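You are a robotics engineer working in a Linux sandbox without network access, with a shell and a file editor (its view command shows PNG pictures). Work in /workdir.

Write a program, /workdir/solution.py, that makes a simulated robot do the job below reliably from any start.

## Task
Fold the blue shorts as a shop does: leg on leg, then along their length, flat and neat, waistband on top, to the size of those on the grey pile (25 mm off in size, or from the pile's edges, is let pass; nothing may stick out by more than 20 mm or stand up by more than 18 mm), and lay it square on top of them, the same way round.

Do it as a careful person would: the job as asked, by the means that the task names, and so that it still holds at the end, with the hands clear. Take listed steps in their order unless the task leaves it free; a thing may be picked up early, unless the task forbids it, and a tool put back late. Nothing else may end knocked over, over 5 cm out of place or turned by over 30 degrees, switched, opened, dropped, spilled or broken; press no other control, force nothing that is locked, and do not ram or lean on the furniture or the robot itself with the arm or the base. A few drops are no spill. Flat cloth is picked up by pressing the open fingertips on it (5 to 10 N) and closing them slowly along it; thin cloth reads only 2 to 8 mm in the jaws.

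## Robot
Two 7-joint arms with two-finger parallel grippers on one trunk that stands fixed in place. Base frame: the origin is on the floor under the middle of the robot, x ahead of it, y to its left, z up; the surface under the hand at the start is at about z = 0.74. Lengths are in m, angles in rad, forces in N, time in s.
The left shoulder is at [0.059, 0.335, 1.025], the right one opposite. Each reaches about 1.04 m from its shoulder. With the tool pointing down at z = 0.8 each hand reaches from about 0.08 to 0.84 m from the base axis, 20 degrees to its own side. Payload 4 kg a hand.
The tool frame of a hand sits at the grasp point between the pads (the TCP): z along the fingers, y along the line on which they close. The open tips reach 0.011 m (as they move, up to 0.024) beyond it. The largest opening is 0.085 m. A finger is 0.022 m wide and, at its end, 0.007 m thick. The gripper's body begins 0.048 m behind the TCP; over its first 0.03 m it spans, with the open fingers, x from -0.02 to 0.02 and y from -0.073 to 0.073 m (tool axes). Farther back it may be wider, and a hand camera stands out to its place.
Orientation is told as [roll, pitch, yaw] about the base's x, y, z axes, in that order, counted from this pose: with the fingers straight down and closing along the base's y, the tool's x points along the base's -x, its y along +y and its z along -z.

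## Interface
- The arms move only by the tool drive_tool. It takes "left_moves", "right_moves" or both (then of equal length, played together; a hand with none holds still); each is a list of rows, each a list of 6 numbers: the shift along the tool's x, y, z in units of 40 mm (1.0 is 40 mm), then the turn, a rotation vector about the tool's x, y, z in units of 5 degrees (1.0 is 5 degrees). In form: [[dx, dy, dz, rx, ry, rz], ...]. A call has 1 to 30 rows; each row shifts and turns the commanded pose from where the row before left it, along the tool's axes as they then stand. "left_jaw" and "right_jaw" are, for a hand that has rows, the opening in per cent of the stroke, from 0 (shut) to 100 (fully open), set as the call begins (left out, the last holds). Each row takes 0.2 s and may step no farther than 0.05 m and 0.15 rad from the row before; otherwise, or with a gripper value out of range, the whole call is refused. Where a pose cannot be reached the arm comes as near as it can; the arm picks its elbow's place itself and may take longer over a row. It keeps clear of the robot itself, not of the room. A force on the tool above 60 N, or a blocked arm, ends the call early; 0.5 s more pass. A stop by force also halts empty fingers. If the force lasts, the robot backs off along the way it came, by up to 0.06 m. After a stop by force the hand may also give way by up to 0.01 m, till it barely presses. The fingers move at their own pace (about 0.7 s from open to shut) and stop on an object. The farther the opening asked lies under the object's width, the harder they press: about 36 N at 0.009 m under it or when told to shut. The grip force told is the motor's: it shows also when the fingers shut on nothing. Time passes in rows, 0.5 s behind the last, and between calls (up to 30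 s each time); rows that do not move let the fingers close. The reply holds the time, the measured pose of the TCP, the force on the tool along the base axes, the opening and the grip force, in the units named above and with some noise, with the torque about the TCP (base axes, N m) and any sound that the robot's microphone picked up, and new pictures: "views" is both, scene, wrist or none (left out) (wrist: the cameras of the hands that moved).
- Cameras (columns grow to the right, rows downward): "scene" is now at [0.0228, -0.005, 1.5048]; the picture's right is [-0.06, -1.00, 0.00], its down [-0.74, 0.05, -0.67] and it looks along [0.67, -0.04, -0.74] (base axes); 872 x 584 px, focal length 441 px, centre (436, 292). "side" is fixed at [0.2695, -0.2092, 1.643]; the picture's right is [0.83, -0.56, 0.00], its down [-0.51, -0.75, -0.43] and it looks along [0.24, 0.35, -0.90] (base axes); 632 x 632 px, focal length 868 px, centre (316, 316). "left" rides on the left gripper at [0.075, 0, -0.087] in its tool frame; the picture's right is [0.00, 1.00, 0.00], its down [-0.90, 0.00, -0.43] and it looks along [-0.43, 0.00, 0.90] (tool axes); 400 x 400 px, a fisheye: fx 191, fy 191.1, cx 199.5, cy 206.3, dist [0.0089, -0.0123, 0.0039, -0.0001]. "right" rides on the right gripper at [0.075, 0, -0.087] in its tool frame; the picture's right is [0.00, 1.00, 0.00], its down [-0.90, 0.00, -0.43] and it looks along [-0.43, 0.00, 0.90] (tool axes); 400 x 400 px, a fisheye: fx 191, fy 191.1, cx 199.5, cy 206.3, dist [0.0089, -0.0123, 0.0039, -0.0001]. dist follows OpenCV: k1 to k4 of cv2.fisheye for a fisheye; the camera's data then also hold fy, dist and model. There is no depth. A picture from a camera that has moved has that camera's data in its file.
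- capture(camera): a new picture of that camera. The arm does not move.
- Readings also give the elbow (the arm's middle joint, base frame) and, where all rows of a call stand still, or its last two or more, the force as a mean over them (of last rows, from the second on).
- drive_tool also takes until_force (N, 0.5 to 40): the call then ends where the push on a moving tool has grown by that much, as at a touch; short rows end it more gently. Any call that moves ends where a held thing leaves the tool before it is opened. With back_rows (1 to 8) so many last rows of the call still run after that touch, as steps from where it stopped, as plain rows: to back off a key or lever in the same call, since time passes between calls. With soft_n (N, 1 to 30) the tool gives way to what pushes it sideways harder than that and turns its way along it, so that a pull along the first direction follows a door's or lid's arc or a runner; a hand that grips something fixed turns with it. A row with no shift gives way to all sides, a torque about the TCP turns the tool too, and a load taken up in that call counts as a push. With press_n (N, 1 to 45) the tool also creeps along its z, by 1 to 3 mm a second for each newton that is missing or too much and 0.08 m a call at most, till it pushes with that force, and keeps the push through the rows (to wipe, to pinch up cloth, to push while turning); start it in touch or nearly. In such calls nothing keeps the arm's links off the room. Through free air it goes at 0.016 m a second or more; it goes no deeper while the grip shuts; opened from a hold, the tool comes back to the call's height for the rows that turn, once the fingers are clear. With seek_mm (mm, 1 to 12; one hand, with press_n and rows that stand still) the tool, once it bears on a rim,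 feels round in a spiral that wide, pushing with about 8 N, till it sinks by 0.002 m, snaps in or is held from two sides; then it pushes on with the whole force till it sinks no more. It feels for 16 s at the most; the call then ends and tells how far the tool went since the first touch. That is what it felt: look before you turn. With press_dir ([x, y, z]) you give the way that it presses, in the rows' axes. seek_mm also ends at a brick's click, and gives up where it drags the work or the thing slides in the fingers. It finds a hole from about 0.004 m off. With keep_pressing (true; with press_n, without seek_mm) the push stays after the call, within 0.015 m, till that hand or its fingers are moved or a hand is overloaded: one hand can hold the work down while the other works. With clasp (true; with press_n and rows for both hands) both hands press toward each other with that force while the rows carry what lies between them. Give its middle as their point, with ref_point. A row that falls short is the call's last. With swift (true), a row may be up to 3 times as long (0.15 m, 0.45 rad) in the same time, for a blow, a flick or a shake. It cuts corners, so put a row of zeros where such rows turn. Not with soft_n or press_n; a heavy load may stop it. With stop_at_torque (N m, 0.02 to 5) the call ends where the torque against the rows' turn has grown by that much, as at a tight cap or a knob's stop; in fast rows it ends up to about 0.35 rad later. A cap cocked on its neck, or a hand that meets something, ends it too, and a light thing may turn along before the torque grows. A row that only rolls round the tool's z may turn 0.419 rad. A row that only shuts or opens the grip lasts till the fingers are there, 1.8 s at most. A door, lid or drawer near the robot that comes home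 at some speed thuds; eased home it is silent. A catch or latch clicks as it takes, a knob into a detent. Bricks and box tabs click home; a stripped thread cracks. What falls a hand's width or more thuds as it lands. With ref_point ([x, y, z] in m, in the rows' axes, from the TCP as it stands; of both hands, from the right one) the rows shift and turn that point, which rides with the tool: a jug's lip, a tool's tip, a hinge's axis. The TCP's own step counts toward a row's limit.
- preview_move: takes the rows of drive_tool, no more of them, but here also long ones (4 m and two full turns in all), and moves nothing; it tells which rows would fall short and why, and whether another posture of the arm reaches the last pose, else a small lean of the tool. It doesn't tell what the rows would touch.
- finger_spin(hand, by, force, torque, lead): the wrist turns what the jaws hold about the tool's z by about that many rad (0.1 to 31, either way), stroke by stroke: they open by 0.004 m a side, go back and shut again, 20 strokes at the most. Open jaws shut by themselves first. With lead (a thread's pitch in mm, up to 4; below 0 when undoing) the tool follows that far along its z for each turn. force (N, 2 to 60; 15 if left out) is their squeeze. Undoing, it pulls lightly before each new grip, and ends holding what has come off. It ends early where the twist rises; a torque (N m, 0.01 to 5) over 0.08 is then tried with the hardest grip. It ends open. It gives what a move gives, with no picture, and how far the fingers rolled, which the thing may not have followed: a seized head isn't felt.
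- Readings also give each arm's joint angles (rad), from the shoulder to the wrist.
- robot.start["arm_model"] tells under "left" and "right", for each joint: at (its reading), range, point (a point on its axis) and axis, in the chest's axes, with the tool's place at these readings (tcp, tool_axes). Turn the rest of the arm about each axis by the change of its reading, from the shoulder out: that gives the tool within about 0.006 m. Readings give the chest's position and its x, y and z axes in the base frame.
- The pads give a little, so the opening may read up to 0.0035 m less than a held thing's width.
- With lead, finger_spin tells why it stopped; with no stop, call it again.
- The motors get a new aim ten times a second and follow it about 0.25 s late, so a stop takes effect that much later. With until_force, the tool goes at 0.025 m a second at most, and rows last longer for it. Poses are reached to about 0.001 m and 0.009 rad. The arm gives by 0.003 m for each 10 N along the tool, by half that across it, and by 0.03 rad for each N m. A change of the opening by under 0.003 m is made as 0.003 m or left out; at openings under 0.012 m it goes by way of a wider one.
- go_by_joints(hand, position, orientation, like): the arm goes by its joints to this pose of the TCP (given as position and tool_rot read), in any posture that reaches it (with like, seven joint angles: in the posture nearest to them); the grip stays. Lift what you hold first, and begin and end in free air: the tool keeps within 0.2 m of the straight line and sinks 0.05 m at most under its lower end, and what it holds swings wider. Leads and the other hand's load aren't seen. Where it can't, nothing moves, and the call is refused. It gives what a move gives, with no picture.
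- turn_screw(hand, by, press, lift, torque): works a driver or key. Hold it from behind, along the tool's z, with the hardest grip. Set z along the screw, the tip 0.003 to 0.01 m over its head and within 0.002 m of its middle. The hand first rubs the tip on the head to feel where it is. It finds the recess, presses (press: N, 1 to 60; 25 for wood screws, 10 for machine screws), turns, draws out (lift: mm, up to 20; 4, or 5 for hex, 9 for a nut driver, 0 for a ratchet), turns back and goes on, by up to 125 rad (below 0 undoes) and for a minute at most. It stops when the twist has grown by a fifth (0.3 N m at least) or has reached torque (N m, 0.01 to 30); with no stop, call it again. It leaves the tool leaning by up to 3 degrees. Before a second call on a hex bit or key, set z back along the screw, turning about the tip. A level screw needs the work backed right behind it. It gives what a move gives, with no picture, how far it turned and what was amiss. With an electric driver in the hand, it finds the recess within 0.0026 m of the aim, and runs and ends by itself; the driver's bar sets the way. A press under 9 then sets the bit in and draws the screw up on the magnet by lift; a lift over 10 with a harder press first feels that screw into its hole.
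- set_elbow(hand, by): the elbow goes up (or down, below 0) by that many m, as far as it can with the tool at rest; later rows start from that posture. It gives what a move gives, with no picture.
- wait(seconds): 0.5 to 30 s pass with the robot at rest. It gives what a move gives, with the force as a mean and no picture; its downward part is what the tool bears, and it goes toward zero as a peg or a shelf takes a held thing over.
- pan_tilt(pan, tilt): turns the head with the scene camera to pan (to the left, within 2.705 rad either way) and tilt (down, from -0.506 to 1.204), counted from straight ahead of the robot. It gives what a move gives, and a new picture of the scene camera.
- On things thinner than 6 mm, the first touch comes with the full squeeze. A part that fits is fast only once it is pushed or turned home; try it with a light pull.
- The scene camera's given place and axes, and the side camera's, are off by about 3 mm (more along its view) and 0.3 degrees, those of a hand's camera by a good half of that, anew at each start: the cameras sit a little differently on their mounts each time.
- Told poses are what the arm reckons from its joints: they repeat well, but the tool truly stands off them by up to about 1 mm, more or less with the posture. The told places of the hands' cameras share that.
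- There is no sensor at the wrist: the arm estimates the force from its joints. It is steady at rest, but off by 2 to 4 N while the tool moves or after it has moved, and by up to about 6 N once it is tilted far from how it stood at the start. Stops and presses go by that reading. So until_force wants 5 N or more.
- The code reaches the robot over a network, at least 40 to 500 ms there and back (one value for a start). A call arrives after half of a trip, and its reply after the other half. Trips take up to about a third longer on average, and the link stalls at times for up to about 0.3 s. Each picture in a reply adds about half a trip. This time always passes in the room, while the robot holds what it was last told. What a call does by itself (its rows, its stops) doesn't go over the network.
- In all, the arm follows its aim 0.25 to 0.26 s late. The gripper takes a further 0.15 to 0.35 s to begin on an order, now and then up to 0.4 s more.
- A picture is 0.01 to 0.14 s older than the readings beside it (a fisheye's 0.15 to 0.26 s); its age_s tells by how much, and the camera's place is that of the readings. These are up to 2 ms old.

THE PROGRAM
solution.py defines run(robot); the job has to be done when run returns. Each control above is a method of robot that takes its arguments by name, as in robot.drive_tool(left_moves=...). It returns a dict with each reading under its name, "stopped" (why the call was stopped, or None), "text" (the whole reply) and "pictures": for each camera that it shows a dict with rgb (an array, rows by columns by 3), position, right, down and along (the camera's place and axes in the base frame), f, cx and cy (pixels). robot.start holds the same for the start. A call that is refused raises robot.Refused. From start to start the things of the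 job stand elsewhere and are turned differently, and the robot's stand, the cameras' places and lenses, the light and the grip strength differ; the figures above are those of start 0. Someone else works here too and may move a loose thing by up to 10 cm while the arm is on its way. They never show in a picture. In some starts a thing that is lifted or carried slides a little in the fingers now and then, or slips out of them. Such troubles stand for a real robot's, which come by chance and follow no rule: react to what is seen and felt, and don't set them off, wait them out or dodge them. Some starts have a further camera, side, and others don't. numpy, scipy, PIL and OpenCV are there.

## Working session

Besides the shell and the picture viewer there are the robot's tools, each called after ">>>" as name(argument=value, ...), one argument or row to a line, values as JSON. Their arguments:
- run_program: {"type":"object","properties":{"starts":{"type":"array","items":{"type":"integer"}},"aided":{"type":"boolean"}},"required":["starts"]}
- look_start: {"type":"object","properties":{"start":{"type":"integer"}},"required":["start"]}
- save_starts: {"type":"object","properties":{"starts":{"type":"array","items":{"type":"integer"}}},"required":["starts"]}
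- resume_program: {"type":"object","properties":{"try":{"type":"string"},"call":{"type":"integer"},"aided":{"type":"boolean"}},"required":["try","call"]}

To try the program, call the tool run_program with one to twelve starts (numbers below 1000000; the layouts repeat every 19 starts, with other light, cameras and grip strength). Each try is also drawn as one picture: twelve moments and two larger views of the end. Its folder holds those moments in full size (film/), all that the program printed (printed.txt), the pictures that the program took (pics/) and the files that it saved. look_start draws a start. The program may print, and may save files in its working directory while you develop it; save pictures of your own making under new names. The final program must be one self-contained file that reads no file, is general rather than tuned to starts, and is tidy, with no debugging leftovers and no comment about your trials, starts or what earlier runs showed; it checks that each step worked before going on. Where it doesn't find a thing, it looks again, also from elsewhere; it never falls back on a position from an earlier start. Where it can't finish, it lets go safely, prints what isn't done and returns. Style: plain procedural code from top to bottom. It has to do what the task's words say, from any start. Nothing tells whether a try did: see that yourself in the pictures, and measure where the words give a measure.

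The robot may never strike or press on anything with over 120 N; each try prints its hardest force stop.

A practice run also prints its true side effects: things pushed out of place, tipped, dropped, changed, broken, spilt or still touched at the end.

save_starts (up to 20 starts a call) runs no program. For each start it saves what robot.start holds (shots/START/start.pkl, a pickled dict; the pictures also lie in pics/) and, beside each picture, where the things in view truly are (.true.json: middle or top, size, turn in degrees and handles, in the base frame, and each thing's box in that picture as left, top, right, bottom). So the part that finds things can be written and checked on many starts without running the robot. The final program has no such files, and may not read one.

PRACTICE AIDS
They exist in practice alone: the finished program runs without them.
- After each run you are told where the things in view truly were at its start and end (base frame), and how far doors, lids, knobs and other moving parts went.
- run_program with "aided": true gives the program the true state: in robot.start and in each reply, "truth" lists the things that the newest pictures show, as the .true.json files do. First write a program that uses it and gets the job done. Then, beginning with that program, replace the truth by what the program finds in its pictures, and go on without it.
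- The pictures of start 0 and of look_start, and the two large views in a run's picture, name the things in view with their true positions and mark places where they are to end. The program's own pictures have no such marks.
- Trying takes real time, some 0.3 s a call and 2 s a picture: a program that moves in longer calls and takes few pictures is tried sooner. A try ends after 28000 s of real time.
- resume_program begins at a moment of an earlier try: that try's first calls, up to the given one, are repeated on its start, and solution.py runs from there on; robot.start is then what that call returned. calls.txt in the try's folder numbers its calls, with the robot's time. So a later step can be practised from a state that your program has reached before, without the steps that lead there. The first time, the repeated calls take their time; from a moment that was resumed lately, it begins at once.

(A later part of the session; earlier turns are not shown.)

View /workdir/dev/v.png

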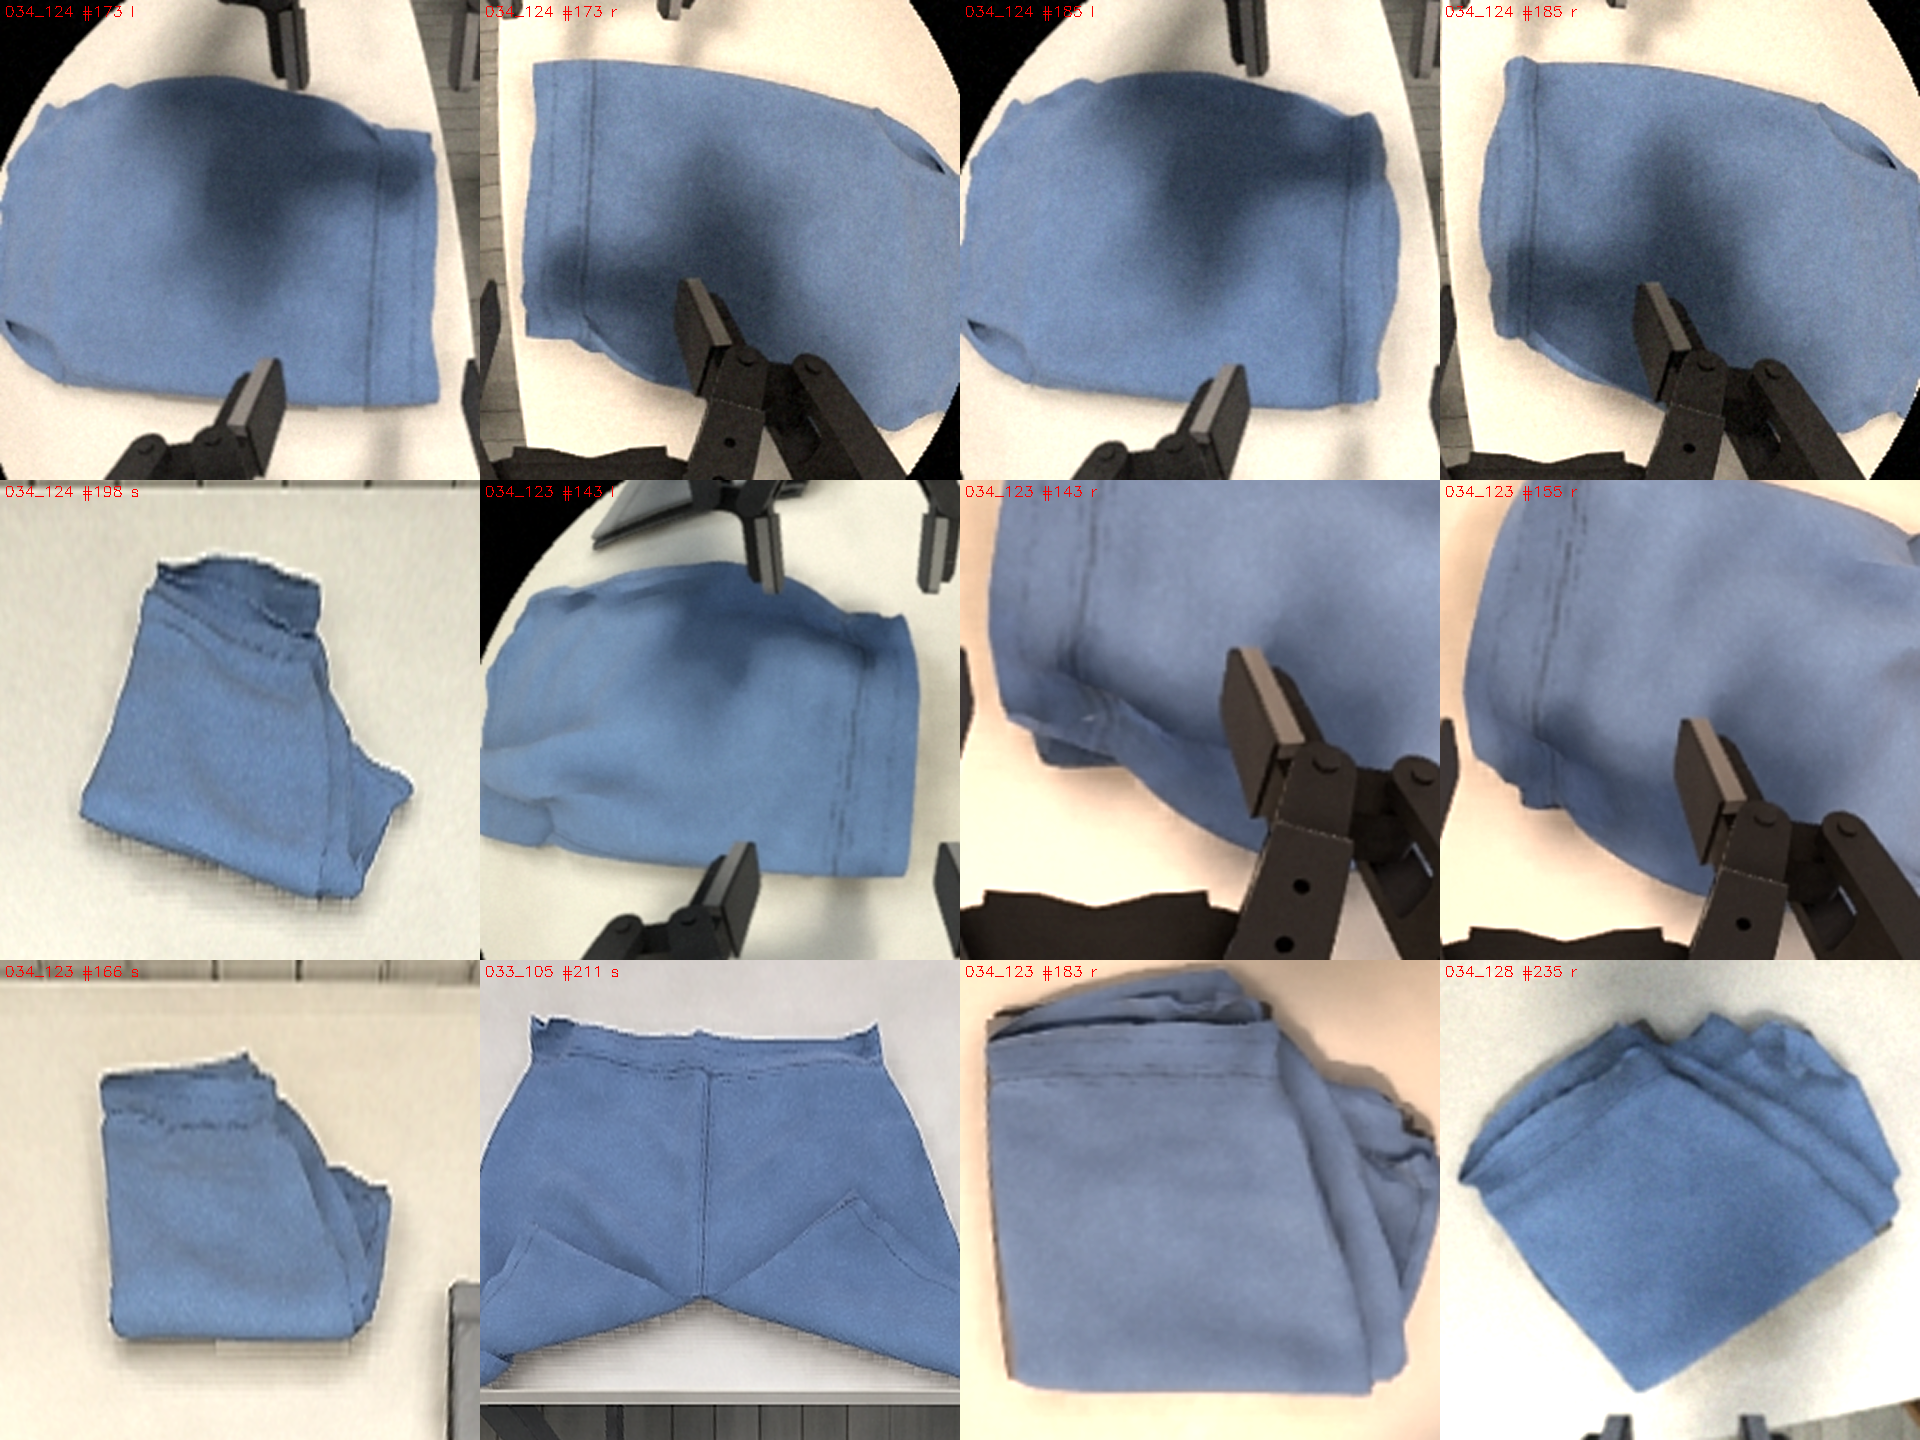

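```bash
cd /workdir; wc -l dev/*.py solution.py; cat dev/mk.sh; cat dev/dbg.py; cat dev/p1.py
```

```text
    16 dev/abs.py
   169 dev/base.py
    19 dev/cam.py
    46 dev/chain.py
    26 dev/clear.py
    26 dev/dbg.py
    49 dev/dry.py
    52 dev/dry0.py
    20 dev/e1.py
   111 dev/e2.py
    86 dev/e3.py
   154 dev/e4.py
   191 dev/e5.py
    22 dev/e6.py
   129 dev/e7.py
   126 dev/e8.py
    31 dev/e_arm.py
     7 dev/ed.py
    14 dev/ends.py
    49 dev/fake.py
    31 dev/faults.py
    30 dev/ik.py
    16 dev/lays.py
    56 dev/lib0.py
   149 dev/lib1.py
    64 dev/lib2.py
    63 dev/lib3.py
    16 dev/lim.py
    22 dev/marks.py
    14 dev/mont.py
   199 dev/motion.py
   298 dev/old2_p2.py
   249 dev/old2_p3.py
   220 dev/old3_p1.py
   370 dev/old3_p2.py
   316 dev/old3_p3.py
   220 dev/old4_p1.py
   374 dev/old4_p2.py
   344 dev/old4_p3.py
   228 dev/old5_p1.py
   417 dev/old5_p2.py
   376 dev/old5_p3.py
   237 dev/old6_p1.py
   418 dev/old6_p2.py
   385 dev/old6_p3.py
   239 dev/old7_p1.py
   423 dev/old7_p2.py
   384 dev/old7_p3.py
   239 dev/old8_p1.py
   430 dev/old8_p2.py
   393 dev/old8_p3.py
   206 dev/old_p1.py
   298 dev/old_p2.py
   249 dev/old_p3.py
   239 dev/p1.py
   487 dev/p2.py
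   361 dev/p3.py
    28 dev/pick.py
    23 dev/seq.py
    14 dev/side.py
    18 dev/side2.py
    45 dev/stage.py
    22 dev/t_col.py
    14 dev/t_col2.py
    18 dev/t_dark.py
    18 dev/t_dry.py
    37 dev/t_e5.py
    23 dev/t_far.py
    25 dev/t_fit.py
    20 dev/t_flat.py
    26 dev/t_half.py
    22 dev/t_hips.py
    17 dev/t_lays.py
    12 dev/t_mask.py
    13 dev/t_mask2.py
    11 dev/t_mid.py
    15 dev/t_ops.py
    30 dev/t_pile.py
    19 dev/t_pile2.py
    27 dev/t_pile3.py
    25 dev/t_pile4.py
    13 dev/t_rel.py
    34 dev/t_sw.py
    24 dev/t_sw2.py
    15 dev/t_sw3.py
    37 dev/t_table.py
    17 dev/t_tr.py
    18 dev/t_x.py
    22 dev/t_x3.py
    12 dev/wr.py
   114 dev/x1.py
   142 dev/x2.py
    77 dev/x3.py
    25 dev/x4.py
    50 dev/x5.py
    22 dev/x6.py
     9 dev/x7.py
    29 dev/x8.py
  1113 solution.py
 12698 total
#!/bin/bash
# mk.sh EXTRA...: solution.py from the parts, and extra files after them
cd /workdir; cat dev/dbg.py dev/p1.py dev/p2.py dev/p3.py > solution.py
for f in "$@"; do echo >> solution.py; cat dev/$f >> solution.py; done
python3 -c "import ast;ast.parse(open('/workdir/solution.py').read())"
import os, time
T0 = time.time()

def say(*a):
    with open('log.txt', 'a') as f:
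        print('[%d|%5.1f|%4.0f]' % (STATE.get('n', 0), STATE.get('t', 0), time.time() - T0), *[np.round(np.asarray(x, float), 3).tolist() if isinstance(x, (np.ndarray, float, np.floating)) else x for x in a], file=f)

def log_reply(r):
    STATE['n'] = STATE.get('n', -1) + 1
    if r.get('pictures'):
        say('PIC')
        for o in r.get('truth') or []:
            if 'blue' in o['name']: STATE['T'] = o; say('   TRUTH', o['top_z'], o['lies_open'], o['own_corners'], o['neck'], o['corners'])
            if 'grey' in o['name'] and o['centre'][2] > 0.756: STATE['P'] = np.array([*o['centre'][:2], np.radians(o['yaw'] + 90)])

def log_drive(r, poses, kw):
    say('  drive', len(list(poses.values())[0]), ' '.join('%s=%s' % (k[:7], v if isinstance(v, (str, bool, list)) else round(v)) for k, v in kw.items()), r['stopped'] or '', *[(h[0], np.round(AIM[h], 3).tolist(), r[h + '_force'], r[h + '_gripper_width'], np.round(r[h + '_joint angles'], 1)[[0, 2, 6]].tolist()) for h in poses])
    for l in r['text'].split('\n'):
        if 'reach' in l or 'sound' in l or 'clear' in l or 'short by' in l: say('     !', l)

class Done(Exception):
    pass

def start_number():
    return int(os.getcwd().split('start')[-1])
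V = {}
import cv2
import numpy as np
from scipy.ndimage import map_coordinates
from scipy.optimize import minimize
from scipy.spatial.transform import Rotation as Rot

HANDS = ('left', 'right')
SIDE = {'left': 1., 'right': -1.}
SHOULDER = {'left': np.array([0.059, 0.335, 1.025]), 'right': np.array([0.059, -0.335, 1.025])}
HEAD = np.array([0.02, 0., 1.5])
DOWN = np.diag([1., -1., -1.])
TABLE_Z = 0.74
PILE_Z = TABLE_Z + 0.032
HANG = 0.27     # the height over the pile at which the folded shorts are carried
FOLD_TILT = {'left': 0.6, 'right': -0.15}
LAST_RESTART = 1000     # after this time the work is not begun afresh
TIME_LIMIT = 1400

# Outlines run clockwise. The shorts' frame: origin in the middle of the waistband, legs along +x.
MIRROR = np.array([1, -1])
SEAM = np.array([(0, .178), (.04, .18), (.10, .212), (.18, .245), (.27, .272), (.455, .305)])
INSEAM = np.array([(.455, .045), (.31, .027), (.282, .016), (.27, 0)])
HIPS = np.vstack([SEAM[4::-1] * MIRROR, SEAM[:5]])
HALF = np.vstack([[(0, 0)], INSEAM[::-1] * MIRROR, SEAM[::-1] * MIRROR, [(0, 0)]])
# Folded shorts about their middle: waistband at +x, the fold across the legs at -x, the seat at +y.
FOLDED = np.array([(.136, .155), (.131, -.045), (.086, -.047), (.064, -.06), (.062, -.136), (.046, -.153),
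                   (-.10, -.139), (-.136, -.123), (-.135, .156), (.136, .155)])
SIZE = np.array([0.278, 0.315])

# Pictures are mapped onto this grid, a view from straight above.
CELL = 0.002
GX, GY = np.meshgrid(np.arange(1.3, 0.0, -CELL), np.arange(1.0, -1.1, -CELL), indexing='ij')
GRID = np.stack([GX, GY], -1)

STATE = {}      # the newest readings
AIM = {}        # each hand's commanded pose: x, y, z, lean toward x, lean toward y, yaw
HELD = set()    # the hands that hold cloth
ROOM = {}       # the table's and the pile's places
COUNT = {'draws': 0, 'lays': 0}


class Lost(Exception):
    """A step did not work."""


class Spoiled(Lost):
    """The shorts do not lie as the step needs them."""


class Hopeless(Lost):
    """Trying again would not help."""


# ---------------------------------------------------------------- plane geometry

def unit(v):
    v = np.asarray(v, float)
    return v / (np.linalg.norm(v, axis=-1, keepdims=True) + 1e-12)


def heading(a):
    return np.stack([np.cos(a), np.sin(a)], -1)


def angle(v):
    return np.arctan2(v[..., 1], v[..., 0])


def wrap(a):
    return (a + np.pi) % (2 * np.pi) - np.pi


def turned(P, a):
    return np.asarray(P) @ np.array([heading(a), heading(a + np.pi / 2)])


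def placed(P, pose):
    return turned(P, pose[2]) + pose[:2]


def local(P, pose):
    return turned(np.asarray(P) - pose[:2], -pose[2])


def on_arc(a, b, s):
    """The pose a share s of the way from a to b, turning evenly."""
    turn = wrap(b[2] - a[2])
    chord = turned(b[:2] - a[:2], (s - 1) * turn / 2) * s * np.sinc(s * turn / (2 * np.pi)) / np.sinc(turn / (2 * np.pi))
    return a + [*chord, s * turn]


def on_table(u, v):
    """The point u away from the robot and v to its left, along the table's edges."""
    return turned([u, v], ROOM['turn'])


def extreme(P, direction):
    s = P @ heading(direction)
    return P[s > s.max() - 0.004].mean(0)


def outward(P, p):
    """The direction in which the tip p of the point set P points."""
    return angle(p - P[np.linalg.norm(P - p, axis=1) < 0.05].mean(0))


def filled(P, p):
    """How much of a small circle round p the point set P fills: a quarter at a square corner."""
    return (np.linalg.norm(P - p, axis=1) < 0.045).sum() * CELL ** 2 / (np.pi * 0.045 ** 2)


def bounds(P):
    return np.percentile(P, [0.1, 99.9], axis=0)


def inside(outline, p):
    """How far p lies inside the outline; below zero outside."""
    return cv2.pointPolygonTest(outline.astype(np.float32), (float(p[0]), float(p[1])), True)


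def floor(p):
    """The height of what bears the cloth at p."""
    return PILE_Z if inside(FOLDED, local(p[:2], ROOM['pile'])) > -0.025 else TABLE_Z


# ---------------------------------------------------------------- seeing

def project(c, P):
    d = np.asarray(P, float) - c['position']
    x, y, z = d @ c['right'], d @ c['down'], d @ c['along']
    if c.get('model') == 'fisheye':
        r = np.hypot(x, y) + 1e-12
        t, k = np.arctan2(r, z), c['dist']
        s = t * (1 + k[0] * t ** 2 + k[1] * t ** 4 + k[2] * t ** 6 + k[3] * t ** 8) / r
        return np.stack([c['cx'] + c['f'] * x * s, c['cy'] + c['fy'] * y * s], -1)
    z = np.maximum(z, 1e-6)
    return np.stack([c['cx'] + c['f'] * x / z, c['cy'] + c['f'] * y / z], -1)


def from_above(c, z, image=None, border=0):
    px = project(c, np.dstack([GRID, np.full_like(GX, z)])).astype(np.float32)
    return cv2.remap(c['rgb'] if image is None else image, px[..., 0], px[..., 1], cv2.INTER_LINEAR, borderValue=border)


def sample(image, P):
    return map_coordinates(image, [(GX[0, 0] - P[..., 0]) / CELL, (GY[0, 0] - P[..., 1]) / CELL], order=1, mode='nearest')


def area(mask):
    return mask.sum() * CELL ** 2


def blue(c, z):
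    """Where the view from above is blue, once the brightest parts of the picture are taken for white."""
    pixels = c['rgb'].reshape(-1, 3)
    white = np.median(pixels[pixels[:, 1] >= np.percentile(pixels[:, 1], 85)], axis=0) + 1
    r, g, b = cv2.split(cv2.GaussianBlur(from_above(c, z), (0, 0), 0.8) * (white.mean() / white))
    return ((b - r) / (b + r + 12) > 0.165) & ((b - g) / (b + g + 12) > 0.06)


def shorts_mask(c, z=TABLE_Z + 0.006):
    """Where the shorts lie: the largest blue patch, and those that a finger in the view may have cut off from it."""
    m = cv2.morphologyEx(blue(c, z).astype(np.uint8), cv2.MORPH_OPEN, np.ones((3, 3), np.uint8))
    n, labels = cv2.connectedComponents(cv2.dilate(m, np.ones((31, 31), np.uint8)))
    return (m > 0) & (labels == np.argmax(np.bincount(labels[m > 0], minlength=n)))


def edge_points(outline):
    """Points along an outline, and their outward normals."""
    P, N = [], []
    for a, b in zip(outline[:-1], outline[1:]):
        n = max(1, round(np.linalg.norm(b - a) / 0.01))
        P += [a + (b - a) * (i + 0.5) / n for i in range(n)]
        N += [turned(unit(b - a), np.pi / 2)] * n
    return np.array(P), np.array(N)


def fit(image, outline, around, span, reach=0.015):
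    """The pose at which the image is brightest inside the outline and darkest outside, and that contrast."""
    P, N = edge_points(outline)
    mid = P.mean(0)
    image = image.astype(np.float32)
    coarse = cv2.GaussianBlur(image, (0, 0), 3)[::4, ::4]
    best = (-np.inf,)
    for a in around + np.radians(np.arange(-span, span + 1, 5)):
        kernel = np.zeros((121, 121), np.float32)
        for sign in (1, -1):
            i, j = np.round(60 - turned(P - mid - sign * reach * N, a) / (4 * CELL)).astype(int).T
            np.add.at(kernel, (i, j), sign / len(P))
        match = cv2.filter2D(coarse, -1, kernel, borderType=cv2.BORDER_REPLICATE)
        i, j = np.unravel_index(match.argmax(), match.shape)
        best = max(best, (match[i, j], *GRID[4 * i, 4 * j], a))
    soft = cv2.GaussianBlur(image, (0, 0), 2)

    def contrast(x, d):
        return sample(soft, placed(P - mid - d * N, x)) - sample(soft, placed(P - mid + d * N, x))

    simplex = best[1:] + np.vstack([np.zeros(3), np.diag([.008, .008, .04])])
    x = minimize(lambda x: -np.mean([contrast(x, k * reach) for k in (.25, .6, 1)]), simplex[0], method='Nelder-Mead',
                 options={'initial_simplex': simplex, 'xatol': 3e-4}).x
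    return np.array([*placed(-mid, x), x[2]]), contrast(x, max(reach, 0.008))


def find_table(c, heap):
    """The table's turn, and where its near and its left edge lie."""
    grey = np.log(cv2.GaussianBlur(c['rgb'].astype(np.float32).mean(2), (0, 0), 1.2) + 8)
    edges = np.hypot(cv2.Sobel(grey, cv2.CV_32F, 1, 0), cv2.Sobel(grey, cv2.CV_32F, 0, 1)) / 8
    edges, grey = from_above(c, TABLE_Z, edges, 1.), from_above(c, TABLE_Z, grey)
    ring = abs(np.linalg.norm(GRID - heap, axis=2) - 0.2) < 0.04
    plain = (edges < 0.018) & (grey > np.percentile(grey[ring], 70) - 0.55)
    n, labels = cv2.connectedComponents(cv2.morphologyEx(plain.astype(np.uint8), cv2.MORPH_OPEN, np.ones((7, 7), np.uint8)), connectivity=4)
    top = labels == 1 + np.argmax(np.bincount(labels[ring], minlength=n)[1:])
    soft = cv2.GaussianBlur(top.astype(np.float32), (0, 0), 3)
    rim = top & ~cv2.erode(top.astype(np.uint8), np.ones((3, 3), np.uint8)).astype(bool)
    P, N = GRID[rim], -unit(np.dstack([cv2.Sobel(soft, cv2.CV_32F, 0, 1), cv2.Sobel(soft, cv2.CV_32F, 1, 0)])[rim])

    def line(inward, least):
        n = heading(inward)
        votes, at = np.histogram((P - heap)[N @ n > 0.9] @ n, np.arange(-1.2, -least, 0.004))
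        votes = np.convolve(votes, [1, 2, 1], 'same')
        return votes.max(), at[votes.argmax()] + 0.002 + heap @ n

    turn = max(np.radians(np.arange(-70, 70, 0.5)), key=lambda a: line(a, 0.1)[0])
    return {'turn': turn, 'near': line(turn, 0.1)[1], 'left': -line(turn - np.pi / 2, 0.25)[1]}


def find_pile(c):
    """The pose of the grey pile in this picture, and how clearly it shows."""
    rgb = from_above(c, PILE_Z - 0.01)
    grey = np.log(rgb.astype(np.float32).mean(2) + 8)
    U = turned(GRID, -ROOM['turn'])
    seen = (abs(U[..., 0] - ROOM['near'] - 0.37) < 0.36) & (abs(U[..., 1] - ROOM['left'] + 0.75) < 0.73) & (rgb.max(2) > 0) & ~blue(c, PILE_Z - 0.01)
    if not seen.any():
        return None, 0.
    dark = np.median(grey[seen]) - grey
    pose, contrast = fit(np.where(seen & (dark < 1.3), np.clip(dark, -0.3, 0.8), 0), FOLDED, ROOM['turn'], 50, 0.006)
    say('pile', pose, np.percentile(contrast, 30), STATE.get('P'))
    return pose, np.percentile(contrast, 30)
```

```bash
cd /workdir; cat dev/p2.py
```

```text
# ---------------------------------------------------------------- poses of a hand

def leaning(q):
    return Rot.from_rotvec(q[..., [4, 3, 3]] * [1, -1, 0])


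def frame(q):
    """The tool's axes, as columns, at the pose or poses q."""
    return (leaning(q) * Rot.from_rotvec(q[..., 5:] * [0, 0, 1])).as_matrix() @ DOWN


def pose_of(p, R, yaw_near):
    lean = unit(R[..., :2, 2]) * np.arccos(np.clip(-R[..., 2:, 2], -1, 1))
    q = np.concatenate([p + 0 * R[..., 0], lean, 0 * lean[..., :1]], -1)
    q[..., 5] = yaw_near + wrap(angle(leaning(q).inv().apply(R[..., 0])) - yaw_near)
    return q


def measured(h, yaw_near):
    R = Rot.from_euler('xyz', STATE[h + '_tool_rot']).as_matrix() @ np.diag([-1., 1., -1.])
    return pose_of(np.array(STATE[h + '_position']), R, yaw_near)


def overhang(width):
    """How far the fingertips reach beyond the TCP at this opening."""
    return 0.0243 - 0.057 * (1 - np.sqrt(1 - ((width / 2 - 0.0055) / 0.057) ** 2))


def tip(h):
    return AIM[h][:3] + overhang(0.004) * frame(AIM[h])[:, 2]


def at_tip(Q):
    """Poses given for the shut fingertips, as poses of the TCP."""
    Q[:, :3] -= overhang(0.004) * frame(Q)[:, :, 2]
    return Q


def shifted(q, dz, dxy=(0., 0.)):
    return q + np.array([*dxy, dz, 0, 0, 0])


def first_reached(h, Q, stretch=0.70):
    """The first of these poses that the arm reaches with its elbow out and its wrist clear of the body, or None."""
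    z = frame(Q)[:, :, 2]
    wrist = Q[:, :3] - 0.31 * z
    gap = np.linalg.norm(wrist - SHOULDER[h], axis=1, keepdims=True)
    along = (wrist - SHOULDER[h]) / gap
    out = unit(np.cross([0, 0, SIDE[h]], along))
    bend = np.arccos(np.clip((0.3143 ** 2 + gap ** 2 - 0.4208 ** 2) / (2 * 0.3143 * gap), -1, 1))
    forearm = along * np.cos(bend) - (0.66 * SIDE[h] * np.cross(along, out) + 0.75 * out) * np.sin(bend)
    twist = Q[:, 5] - angle(leaning(Q).inv().apply(forearm))
    good = (0.29 < gap[:, 0]) & (gap[:, 0] < stretch) & ((forearm * z).sum(1) > np.cos(1.92)) & (abs(twist) < 2.85)
    good &= ((wrist[:, 0] > 0.24) | (SIDE[h] * wrist[:, 1] > 0.55)) & (np.linalg.norm(wrist - HEAD, axis=1) > 0.28)
    return Q[good.argmax()] if good.any() else None


def nearest_first(a, b, wanted):
    A = np.stack(np.meshgrid(a, b), -1).reshape(-1, 2)
    return A[np.argsort(np.linalg.norm(A - wanted, axis=1))]


def hand_pose(h, p, yaw, lean=(0., 0.)):
    """The pose with the shut fingertips at p whose lean is nearest to the one given, or None."""
    change = nearest_first(np.arange(-33, 57) * 0.03, np.arange(-6, 7) * 0.1, (0, 0))
    lean = lean + turned(change, angle(np.array(p[:2]) - SHOULDER[h][:2]))
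    Q = at_tip(np.hstack([np.tile(p, (len(lean), 1)), lean, np.full((len(lean), 1), yaw)]))
    q = first_reached(h, Q)
    return first_reached(h, Q, 0.722) if q is None else q


def edge_pose(h, p, inward, roll, tilt, width=0.008, give=1.5, stretch=0.70):
    """A pose across an edge, with the outer fingertip down at p, or None. It leans by roll toward `inward`, and by tilt
    toward the right of that; the roll gives way to the reach by up to `give`, and the tilt if that is not enough."""
    side = np.sign(tilt)
    A = nearest_first(roll + np.arange(-give, give + 0.01, 0.05), 4 * tilt + np.arange(-12, 13) * 0.2, (roll, 4 * tilt)) / [1, 4]
    A = A[(A[:, 0] < 1.6) & (abs(A[:, 1]) < 1.1)]
    R = (Rot.from_euler('z', inward) * Rot.from_euler('YX', -A) * Rot.from_euler('z', -side * np.pi / 2)).as_matrix() @ DOWN
    across = -side * R[:, :, 1]
    tcp = p + across * width / 2 - overhang(width) * R[:, :, 2]
    tcp[:, 2] += np.maximum(0.007 * across[:, 2], -(width + 0.007) * across[:, 2]) + 0.011 * abs(R[:, 2, 0])
    return first_reached(h, pose_of(tcp, R, inward - side * np.pi / 2), stretch)


def view_pose(h, p):
    """A pose from which the hand's camera sees the cloth round p."""
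    radial = angle(p - SHOULDER[h][:2])
    t = np.array(sorted(np.arange(-0.5, 1.2, 0.05), key=abs))[:, None]
    Q = np.hstack([np.tile([*p, TABLE_Z], (len(t), 1)), t * heading(radial), radial + 0 * t])
    Q[:, :3] -= frame(Q) @ [0.075, 0, 0.33]
    return first_reached(h, Q)


def pinch_pose(h, p, z, yaw, width):
    """A pose with both open fingertips on the level z around p; the yaw gives way where the reach asks for it."""
    radial = angle(p - SHOULDER[h][:2])
    for k in np.linspace(0, 1, 11):
        y = yaw + (radial - yaw) * k
        t = np.array(sorted(np.arange(-0.6, 0.76 + 0.35 * k, 0.04), key=abs))[:, None]
        back = overhang(width) * np.sin(t) - 0.011 * np.cos(t) * np.clip(t / 0.2, -1, 1)
        height = z + overhang(width) * np.cos(t) + 0.011 * abs(np.sin(t))
        q = first_reached(h, np.hstack([p - back * heading(y), height, t * heading(y), y + 0 * t]))
        if q is not None:
            return q
    say('NO PINCH POSE', h, np.array(p), yaw)
    raise Lost('out of reach')


def closing_along(h, p, direction):
    """The yaw that closes the fingers along this direction, with the hand's camera away from the shoulder."""
    radial = angle(p - SHOULDER[h][:2])
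    return radial + wrap(2 * (direction + np.pi / 2 - radial)) / 2


def resting(h):
    return np.array([0.38, SIDE[h] * 0.57, 1.08, 0, 0, 0])


# ---------------------------------------------------------------- moving

def note(reply):
    STATE.update({k: v for k, v in reply.items() if k != 'pictures'})
    log_reply(reply)
    return reply


def row(a, b):
    A, B = frame(a), frame(b)
    return [float(v) for v in (*(A.T @ (b[:3] - a[:3]) / 0.04), *(Rot.from_matrix(A.T @ B).as_rotvec() / np.radians(5)))]


def drive(robot, poses, **options):
    """One call that takes each hand through its poses, a row each."""
    rows = {h + '_moves': [row(a, b) for a, b in zip([AIM[h]] + qs[:-1], qs)] for h, qs in poses.items()}
    reply = note(robot.drive_tool(**rows, **options))
    STATE['short'] = False
    for h, qs in poses.items():
        now = measured(h, qs[-1][5])
        off = np.linalg.norm(now[:3] - qs[-1][:3]) > 0.01 or np.linalg.norm(row(now, qs[-1])[3:]) > 0.6
        STATE['short'] |= off and 'press_n' not in options
        AIM[h] = now if off or reply['stopped'] or 'press_n' in options else qs[-1].copy()
    log_drive(reply, poses, options)
    return reply


def move(robot, paths, speed=0.24, hold=0, **options):
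    """Take the hands through their waypoints together, at one speed or at one for each stretch."""
    if any(q is None for w in paths.values() for q in w):
        say('NO POSE', *[(h, [q is not None for q in w]) for h, w in paths.items()])
        raise Lost('out of reach')
    paths = {h: np.vstack([AIM[h], *w]) for h, w in paths.items()}
    step = 0.2 * np.asarray(speed)
    if step.max() > 0.049:
        options['swift'] = True
    D = np.array([np.diff(w, axis=0) for w in paths.values()])
    turn = np.linalg.norm(D[..., 3:5], axis=2) + abs(D[..., 5])
    s = np.cumsum([0, *(np.maximum(np.linalg.norm(D[..., :3], axis=2), turn / 3).max(0) / step + 1e-9)])
    at = np.concatenate([np.linspace(0, s[-1], max(1, int(np.ceil(s[-1] - 1e-6))) + 1)[1:], np.full(hold, s[-1])])
    poses = {h: [np.array([np.interp(t, s, w[:, k]) for k in range(6)]) for t in at] for h, w in paths.items()}
    for i in range(0, len(at), 30):
        reply = drive(robot, {h: qs[i:i + 30] for h, qs in poses.items()}, **options)
        if reply['stopped']:
            raise Lost(reply['stopped'])
        if any(is_empty(h) for h in HELD):
            raise Lost('the cloth slipped out')
        if STATE['short']:
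            break
    return reply


def path(hands, where, steps):
    return {h: [hand_pose(h, *where(h, s)) for s in steps] for h in hands}


def still(hands, rows=1):
    return {h: [AIM[h]] * rows for h in hands}


def jaws(hands, width):
    return {h + '_jaw': min(100., width / 0.00085) for h in hands}


def is_empty(h):
    return STATE[h + '_gripper_width'] < 0.0008


def set_posture(robot, h):
    """Bring the arm to rest with its elbow out; from higher up it has more room to swing round."""
    for rise in (0.1, 0.1, -0.2):
        try:
            note(robot.go_by_joints(hand=h, position=[float(v) for v in resting(h)[:3]], orientation=[0., 0., np.pi],
                                    like=[-1.25, 0.62, -1.3, 1.4, 0.6, 1.6, 0.]))
            AIM[h] = measured(h, 0.)
            say('posture', h, AIM[h], STATE[h + '_joint angles'])
            return
        except robot.Refused:
            say('posture refused')
            move(robot, {h: [shifted(AIM[h], rise)]})


def park(robot):
    """Both hands out of the head's view, with their elbows out."""
    away = [h for h in HANDS if np.linalg.norm(AIM[h] - resting(h)) > 0.02]
    if away:
        move(robot, {h: [shifted(AIM[h], 0.05 * (AIM[h][2] < 0.95)), resting(h)] for h in away}, speed=0.45)
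    for h in away:
        if STATE['short'] or not -2.1 < STATE[h + '_joint angles'][2] < -0.6:
            set_posture(robot, h)


def head_view(robot):
    return note(robot.capture(camera='scene'))['pictures']['scene']


def turn_head(robot, pan, tilt=0.85):
    return note(robot.pan_tilt(pan=pan, tilt=tilt))['pictures']['scene']


def look(robot):
    """Where the shorts lie, seen from the head with the hands out of the way."""
    park(robot)
    mask = shorts_mask(head_view(robot))
    for pan in (-0.7, 0.7):
        if area(mask) < 0.02:
            mask = shorts_mask(turn_head(robot, pan))
            turn_head(robot, 0.)
    if area(mask) < 0.02:
        raise Lost('the shorts are not in view')
    return mask


def hand_views(robot, places):
    """Pictures from the hands' cameras, each of its place."""
    return move(robot, {h: [view_pose(h, p)] for h, p in places.items()}, speed=0.45, hold=1, views='wrist')['pictures']


# ---------------------------------------------------------------- handling cloth

def corner_near(mask, p, out, radius=0.07):
    P = GRID[mask]
    if not len(P):
        raise Lost('the shorts are not in view')
    d = np.linalg.norm(P - p, axis=1)
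    return extreme(P[d < max(radius, d.min() + 0.03)], out)


def pinch(robot, poses):
    """From above these poses: press the open fingertips on the cloth and shut them along it."""
    move(robot, {h: [shifted(q, 0.04), shifted(q, 0.012), q] for h, q in poses.items()}, speed=[0.24, 0.2, 0.08])
    drive(robot, still(poses, 2), press_n=7)
    drive(robot, still(poses), press_n=7, **jaws(poses, 0))
    HELD.update(h for h in poses if not is_empty(h))


def hover(robot, poses, width):
    """Go above these poses with the jaws opened so far, and give the pictures of the hands' cameras."""
    above = {h: shifted(q, 0.085) for h, q in poses.items()}
    reply = move(robot, {h: [q] for h, q in above.items()}, speed=0.45, hold=1, views='wrist', **jaws(poses, width))
    if any(np.linalg.norm(AIM[h][:3] - q[:3]) > 0.03 for h, q in above.items()):
        raise Lost('out of reach')
    return reply['pictures']


def pinch_corners(robot, corners, width, inset):
    """corners: for each hand the corner's place, the way it points and the way the fingers are to close.
    A hand that comes up empty tries again, wider open and farther in."""
    def poses(at):
        return {h: pinch_pose(h, p - inset * heading(corners[h][1]), floor(p) + 0.005, closing_along(h, p, corners[h][2]), width)
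                for h, p in at.items()}

    for _ in range(3):
        expected = {h: c[0] for h, c in corners.items() if h not in HELD}
        pictures = hover(robot, poses(expected), width)
        at = {h: corner_near(shorts_mask(pictures[h], floor(p) + 0.006), p, corners[h][1], 0.06) + 0.002 * heading(corners[h][1])
              for h, p in expected.items()}
        say('pinch', *[(h, np.round(corners[h][0], 3).tolist(), np.round(at[h], 3).tolist()) for h in at])
        if any(np.linalg.norm(at[h] - p) > 0.08 for h, p in expected.items()):
            raise Lost('the shorts have been moved')
        pinch(robot, poses(at))
        if HELD.issuperset(corners):
            return
        say('MISS')
        empty = [h for h in at if h not in HELD]
        move(robot, {h: [shifted(AIM[h], 0.03)] for h in empty})
        width, inset = width + 0.01, inset + 0.007
    raise Lost('the fingers shut on nothing')


def sweep_poses(edges, inward, tilt, thick, width, opening):
    """The poses in which the inner fingers pin the layers while the outer ones have swept in from `width` to `opening`."""
    roll = min(thick / (opening + 0.007), 0.45)
    ahead = np.array([*heading(inward), 0]) * (0.85 * (width - opening) - 0.007)
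    for stretch in (0.70, 0.718):
        poses = {h: edge_pose(h, p + ahead, inward, roll, tilt[h], opening, 0.1, stretch) for h, p in edges.items()}
        if all(q is not None for q in poses.values()):
            return poses
        say('NO SWEEP POSE', stretch, edges, inward, roll, tilt)
    raise Lost('out of reach')


def sweep_shut(robot, edges, inward, tilt, thick, width):
    """From above these edges: grip all their layers."""
    move(robot, {h: [shifted(q, 0.015), shifted(q, 0.002)] for h, q in sweep_poses(edges, inward, tilt, thick, width, width).items()}, speed=[0.2, 0.08])
    drive(robot, still(edges, 2), press_n=6)
    for opening in np.linspace(width, 0, 5)[1:]:
        poses = sweep_poses(edges, inward, tilt, thick, width, max(opening, 1.5 * thick))
        drive(robot, {h: list(np.linspace(AIM[h], q, 4)[1:]) for h, q in poses.items()}, press_n=6, **jaws(edges, opening))
    HELD.update(edges)
    if any(STATE[h + '_gripper_width'] < 0.0055 for h in edges):
        raise Lost('the fingers did not catch all layers')


def edge_at(mask, pose, x, y):
    P = local(GRID[mask], pose)
    P = P[(abs(P[:, 1] - y) < 0.014) & (abs(P[:, 0] - x) < 0.08)]
    if len(P) < 50 or abs(P[:, 0].min() - x) > 0.04:
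        raise Lost('the shorts have been moved')
    return np.percentile(P[:, 0], 0.5)


def grip_edge(robot, pose, x, lanes, tilt, thick, width):
    """Grip the near edge, at about x in the frame `pose`, with each hand in its lane. Gives its x in each lane."""
    def edges(at):
        return {h: np.array([*placed([at[h], y], pose), floor(placed([at[h] - 0.03, y], pose))]) for h, y in lanes.items()}

    pictures = hover(robot, sweep_poses(edges({h: x for h in lanes}), pose[2], tilt, thick, width, width), width)
    at = {h: edge_at(shorts_mask(pictures[h], TABLE_Z + thick), pose, x, y) for h, y in lanes.items()}
    sweep_shut(robot, edges(at), pose[2], tilt, thick, width)
    say('edge', x, at, lanes)
    return at


def let_go(robot, hands, width=0.04, brush=None):
    """Open and rise; with brush, first draw each hand that way, so that it lays the pinched bit down."""
    hands = list(hands)
    HELD.difference_update(hands)
    drive(robot, still(hands), **jaws(hands, width))
    ways = {}
    for h in hands:
        slide = np.array([*heading(brush[h]), 0]) * 0.05 if brush else np.zeros(3)
        back = -0.04 * frame(AIM[h])[:, 2]
        ways[h] = [hand_pose(h, tip(h) + d, AIM[h][5], AIM[h][3:5]) for d in (slide, slide + back, slide + back + [0, 0, 0.05])]
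        ways[h] = [shifted(AIM[h], 0.04 * i) if q is None else q for i, q in enumerate(ways[h])]
    move(robot, ways, speed=[0.1, 0.24, 0.24])


def tension():
    return (np.array(STATE['right_force']) - STATE['left_force']) @ unit(tip('left') - tip('right')) / 2


def shake_out(robot):
    """Flick what hangs from both hands up and down. Arms at full stretch cannot follow a flick, so they are drawn in for it."""
    hung = dict(AIM)
    drawn_in = {h: shifted(q, 0., on_table(-0.15, 0.)) for h, q in hung.items()}
    move(robot, {h: [q] for h, q in drawn_in.items()})
    for _ in range(3):
        move(robot, {h: [shifted(q, 0.12), q] for h, q in drawn_in.items()}, speed=0.62)
    move(robot, {h: [q] for h, q in hung.items()}, hold=3)


def hang_and_lay(robot, ends, trail, height, travel, yaws, low, widest=0, shake=False, swing=False):
    """Lift the cloth till it hangs, then sink toward `ends` so that it lies down behind the hands in the direction `trail`.
    Two hands draw it taut first, up to `widest`. A swing throws its lower edge out before it touches."""
    hands, ends = list(ends), dict(ends)
    start, yaw0 = {h: tip(h) for h in hands}, {h: AIM[h][5] for h in hands}
    yaw1 = {h: (yaw0[h] + yaws[h]) / 2 for h in hands}
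    high = TABLE_Z + height

    def hanging(h, back=0.):
        return np.array([*(ends[h] + (travel - back) * heading(trail)), high]), yaw1[h]

    def rising(h, s):
        return start[h] + (hanging(h)[0] - start[h]) * [s ** 1.5, s ** 1.5, min(1, 1.15 * s)], yaw0[h] + (yaw1[h] - yaw0[h]) * s

    def sinking(h, s):
        bottom = floor(ends[h]) + low
        return [*(ends[h] + travel * (1 - s) * heading(trail)), bottom + (high - bottom) * (1 - s) ** 1.35], yaw1[h] + (yaws[h] - yaw1[h]) * s

    while travel > 0.55 * height and any(np.linalg.norm(hanging(h)[0] - SHOULDER[h]) > 1.012 for h in hands):
        travel -= 0.005
    move(robot, path(hands, rising, np.linspace(0.05, 1, 9)), speed=[0.12, 0.24] + [0.33] * 7, hold=2, **V.get('hangview', {}))
    say('HANG', high, travel)
    while widest and tension() < 4 and np.linalg.norm(ends['left'] - ends['right']) < widest - 0.005:
        d = ends['left'] - ends['right']
        ends = {h: ends[h] + SIDE[h] * unit(d) * min(0.03, widest - np.linalg.norm(d)) / 2 for h in hands}
        move(robot, path(hands, hanging, [0.]), hold=2)
    if shake:
        shake_out(robot)
    down = path(hands, sinking, np.linspace(0.1, 1, 10))
    if swing:
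        to_and_fro = path(hands, hanging, [0.11, 0.22, 0.11, 0.])
        move(robot, {h: to_and_fro[h] + down[h] for h in hands}, speed=[0.37] * 2 + [0.45] * 2 + [0.55] * 5 + [0.4, 0.3, 0.24, 0.24, 0.15])
    else:
        move(robot, down, speed=[0.24] * 9 + [0.15])


def put_down(robot):
    """Bring whatever is still held down to the table, and let go."""
    note(robot.wait(seconds=1.))
    HELD.difference_update([h for h in HANDS if is_empty(h)])
    if HELD and max(AIM[h][2] for h in HELD) > TABLE_Z + 0.12:
        try:
            for h in set(HANDS) - HELD:
                move(robot, {h: [shifted(AIM[h], 0.05), resting(h)]}, speed=0.45)
            shift = on_table(ROOM['lane'], ROOM['middle']) - np.mean([tip(h)[:2] for h in HELD], axis=0)
            move(robot, {h: [hand_pose(h, [*(tip(h)[:2] + shift * k), z], AIM[h][5]) for k, z in ((0.5, tip(h)[2]), (1, TABLE_Z + 0.07))] for h in HELD})
        except (Lost, robot.Refused) as why:
            print('Putting down early:', why)
    let_go(robot, HANDS)


# ---------------------------------------------------------------- the pile

def locate_pile(robot):
    """Measure the pile from close by; where it does not show, look for it with the head first."""
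    for pan in (None, -0.6, 0.):
        if pan is not None:
            park(robot)
            pose, clear = find_pile(turn_head(robot, pan))
            turn_head(robot, 0.)
            if clear < 0.025:
                continue
            ROOM['pile'] = pose
        pose, clear = find_pile(hand_views(robot, {'right': ROOM['pile'][:2]})['right'])
        if clear > 0.05:
            ROOM['pile'] = pose
            return pose
    raise Lost('the grey pile was not found')


def top_view(robot):
    """The shorts on the pile, seen from close by: their mask, their pose and how well they fill the pile's outline."""
    park(robot)
    head_view(robot)
    mask = shorts_mask(hand_views(robot, {'right': ROOM['pile'][:2]})['right'], PILE_Z + 0.012)
    pose, contrast = fit(mask, FOLDED, ROOM['pile'][2], 25)
    return mask, pose, contrast.mean()


def push_pile(robot, goal):
    """Push the pile sideways to the pose `goal`, with a hand's open fingers low against its edge."""
    pile = ROOM['pile']
    ROOM.setdefault('home', pile)
    leftward = local(goal[:2], pile)[1] > 0
    spot, inward = ((-0.012, -0.148), 1.475) if leftward else ((0.02, 0.155), -np.pi / 2)
    h = 'right' if leftward or goal[1] < -0.4 else 'left'
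    # Far out to the right the arm cannot lean the hand from beyond the pile, and turns it the other way round.
    lean, yaw = (0.15, inward - np.pi) if leftward and pile[1] < -0.45 else (0.55, inward)

    def pushing(at, gap, z):
        way = heading(at[2] + inward)
        q = hand_pose(h, [*(placed(spot, at) - (0.011 + gap) * way), TABLE_Z + z], at[2] + yaw, lean * way)
        if q is not None:
            R = frame(q)
            q[:3] += (overhang(0.004) - overhang(0.085)) * R[:, 2] + [0, 0, 0.05 * abs(R[2, 1]) + 0.011 * abs(R[2, 0])]
        return q

    along = [pushing(on_arc(pile, goal, s), 0., 0.004) for s in np.linspace(0, 1, 7)]
    say('PUSH', h, pile, goal, along[0], along[-1])
    move(robot, {h: [pushing(pile, 0.035, 0.13)]}, speed=0.45, **jaws([h], 0.085))
    move(robot, {h: [pushing(pile, 0.035, 0.03), pushing(pile, 0.03, 0.004)] + along}, speed=[0.2, 0.1] + [0.07] * 7, hold=1)
    ROOM['pile'] = goal
    move(robot, {h: [pushing(goal, 0.035, 0.01), pushing(goal, 0.045, 0.13)]}, speed=[0.12, 0.24])


def slide_pile(robot, goal):
    """Push the pile, bare or with the shorts on it, till it is seen to stand at the pose `goal`."""
    for _ in range(3):
        park(robot)
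        push_pile(robot, goal)
        mask, pose, contrast = top_view(robot)
        if area(mask & (np.linalg.norm(GRID - goal[:2], axis=2) < 0.2)) < 0.01:
            locate_pile(robot)
        elif contrast > 0.7:
            ROOM['pile'] = pose
        say('BACK', local(ROOM['pile'][:2], goal), ROOM['pile'][2] - goal[2], contrast, area(mask))
        if abs(local(ROOM['pile'][:2], goal)[1]) < 0.025:
            return
    raise Lost('the pile would not slide to its place')


def put_pile_back(robot):
    """Slide the pile back to where it stood, if it was moved."""
    if 'home' in ROOM:
        slide_pile(robot, ROOM['home'])
        del ROOM['home']
```

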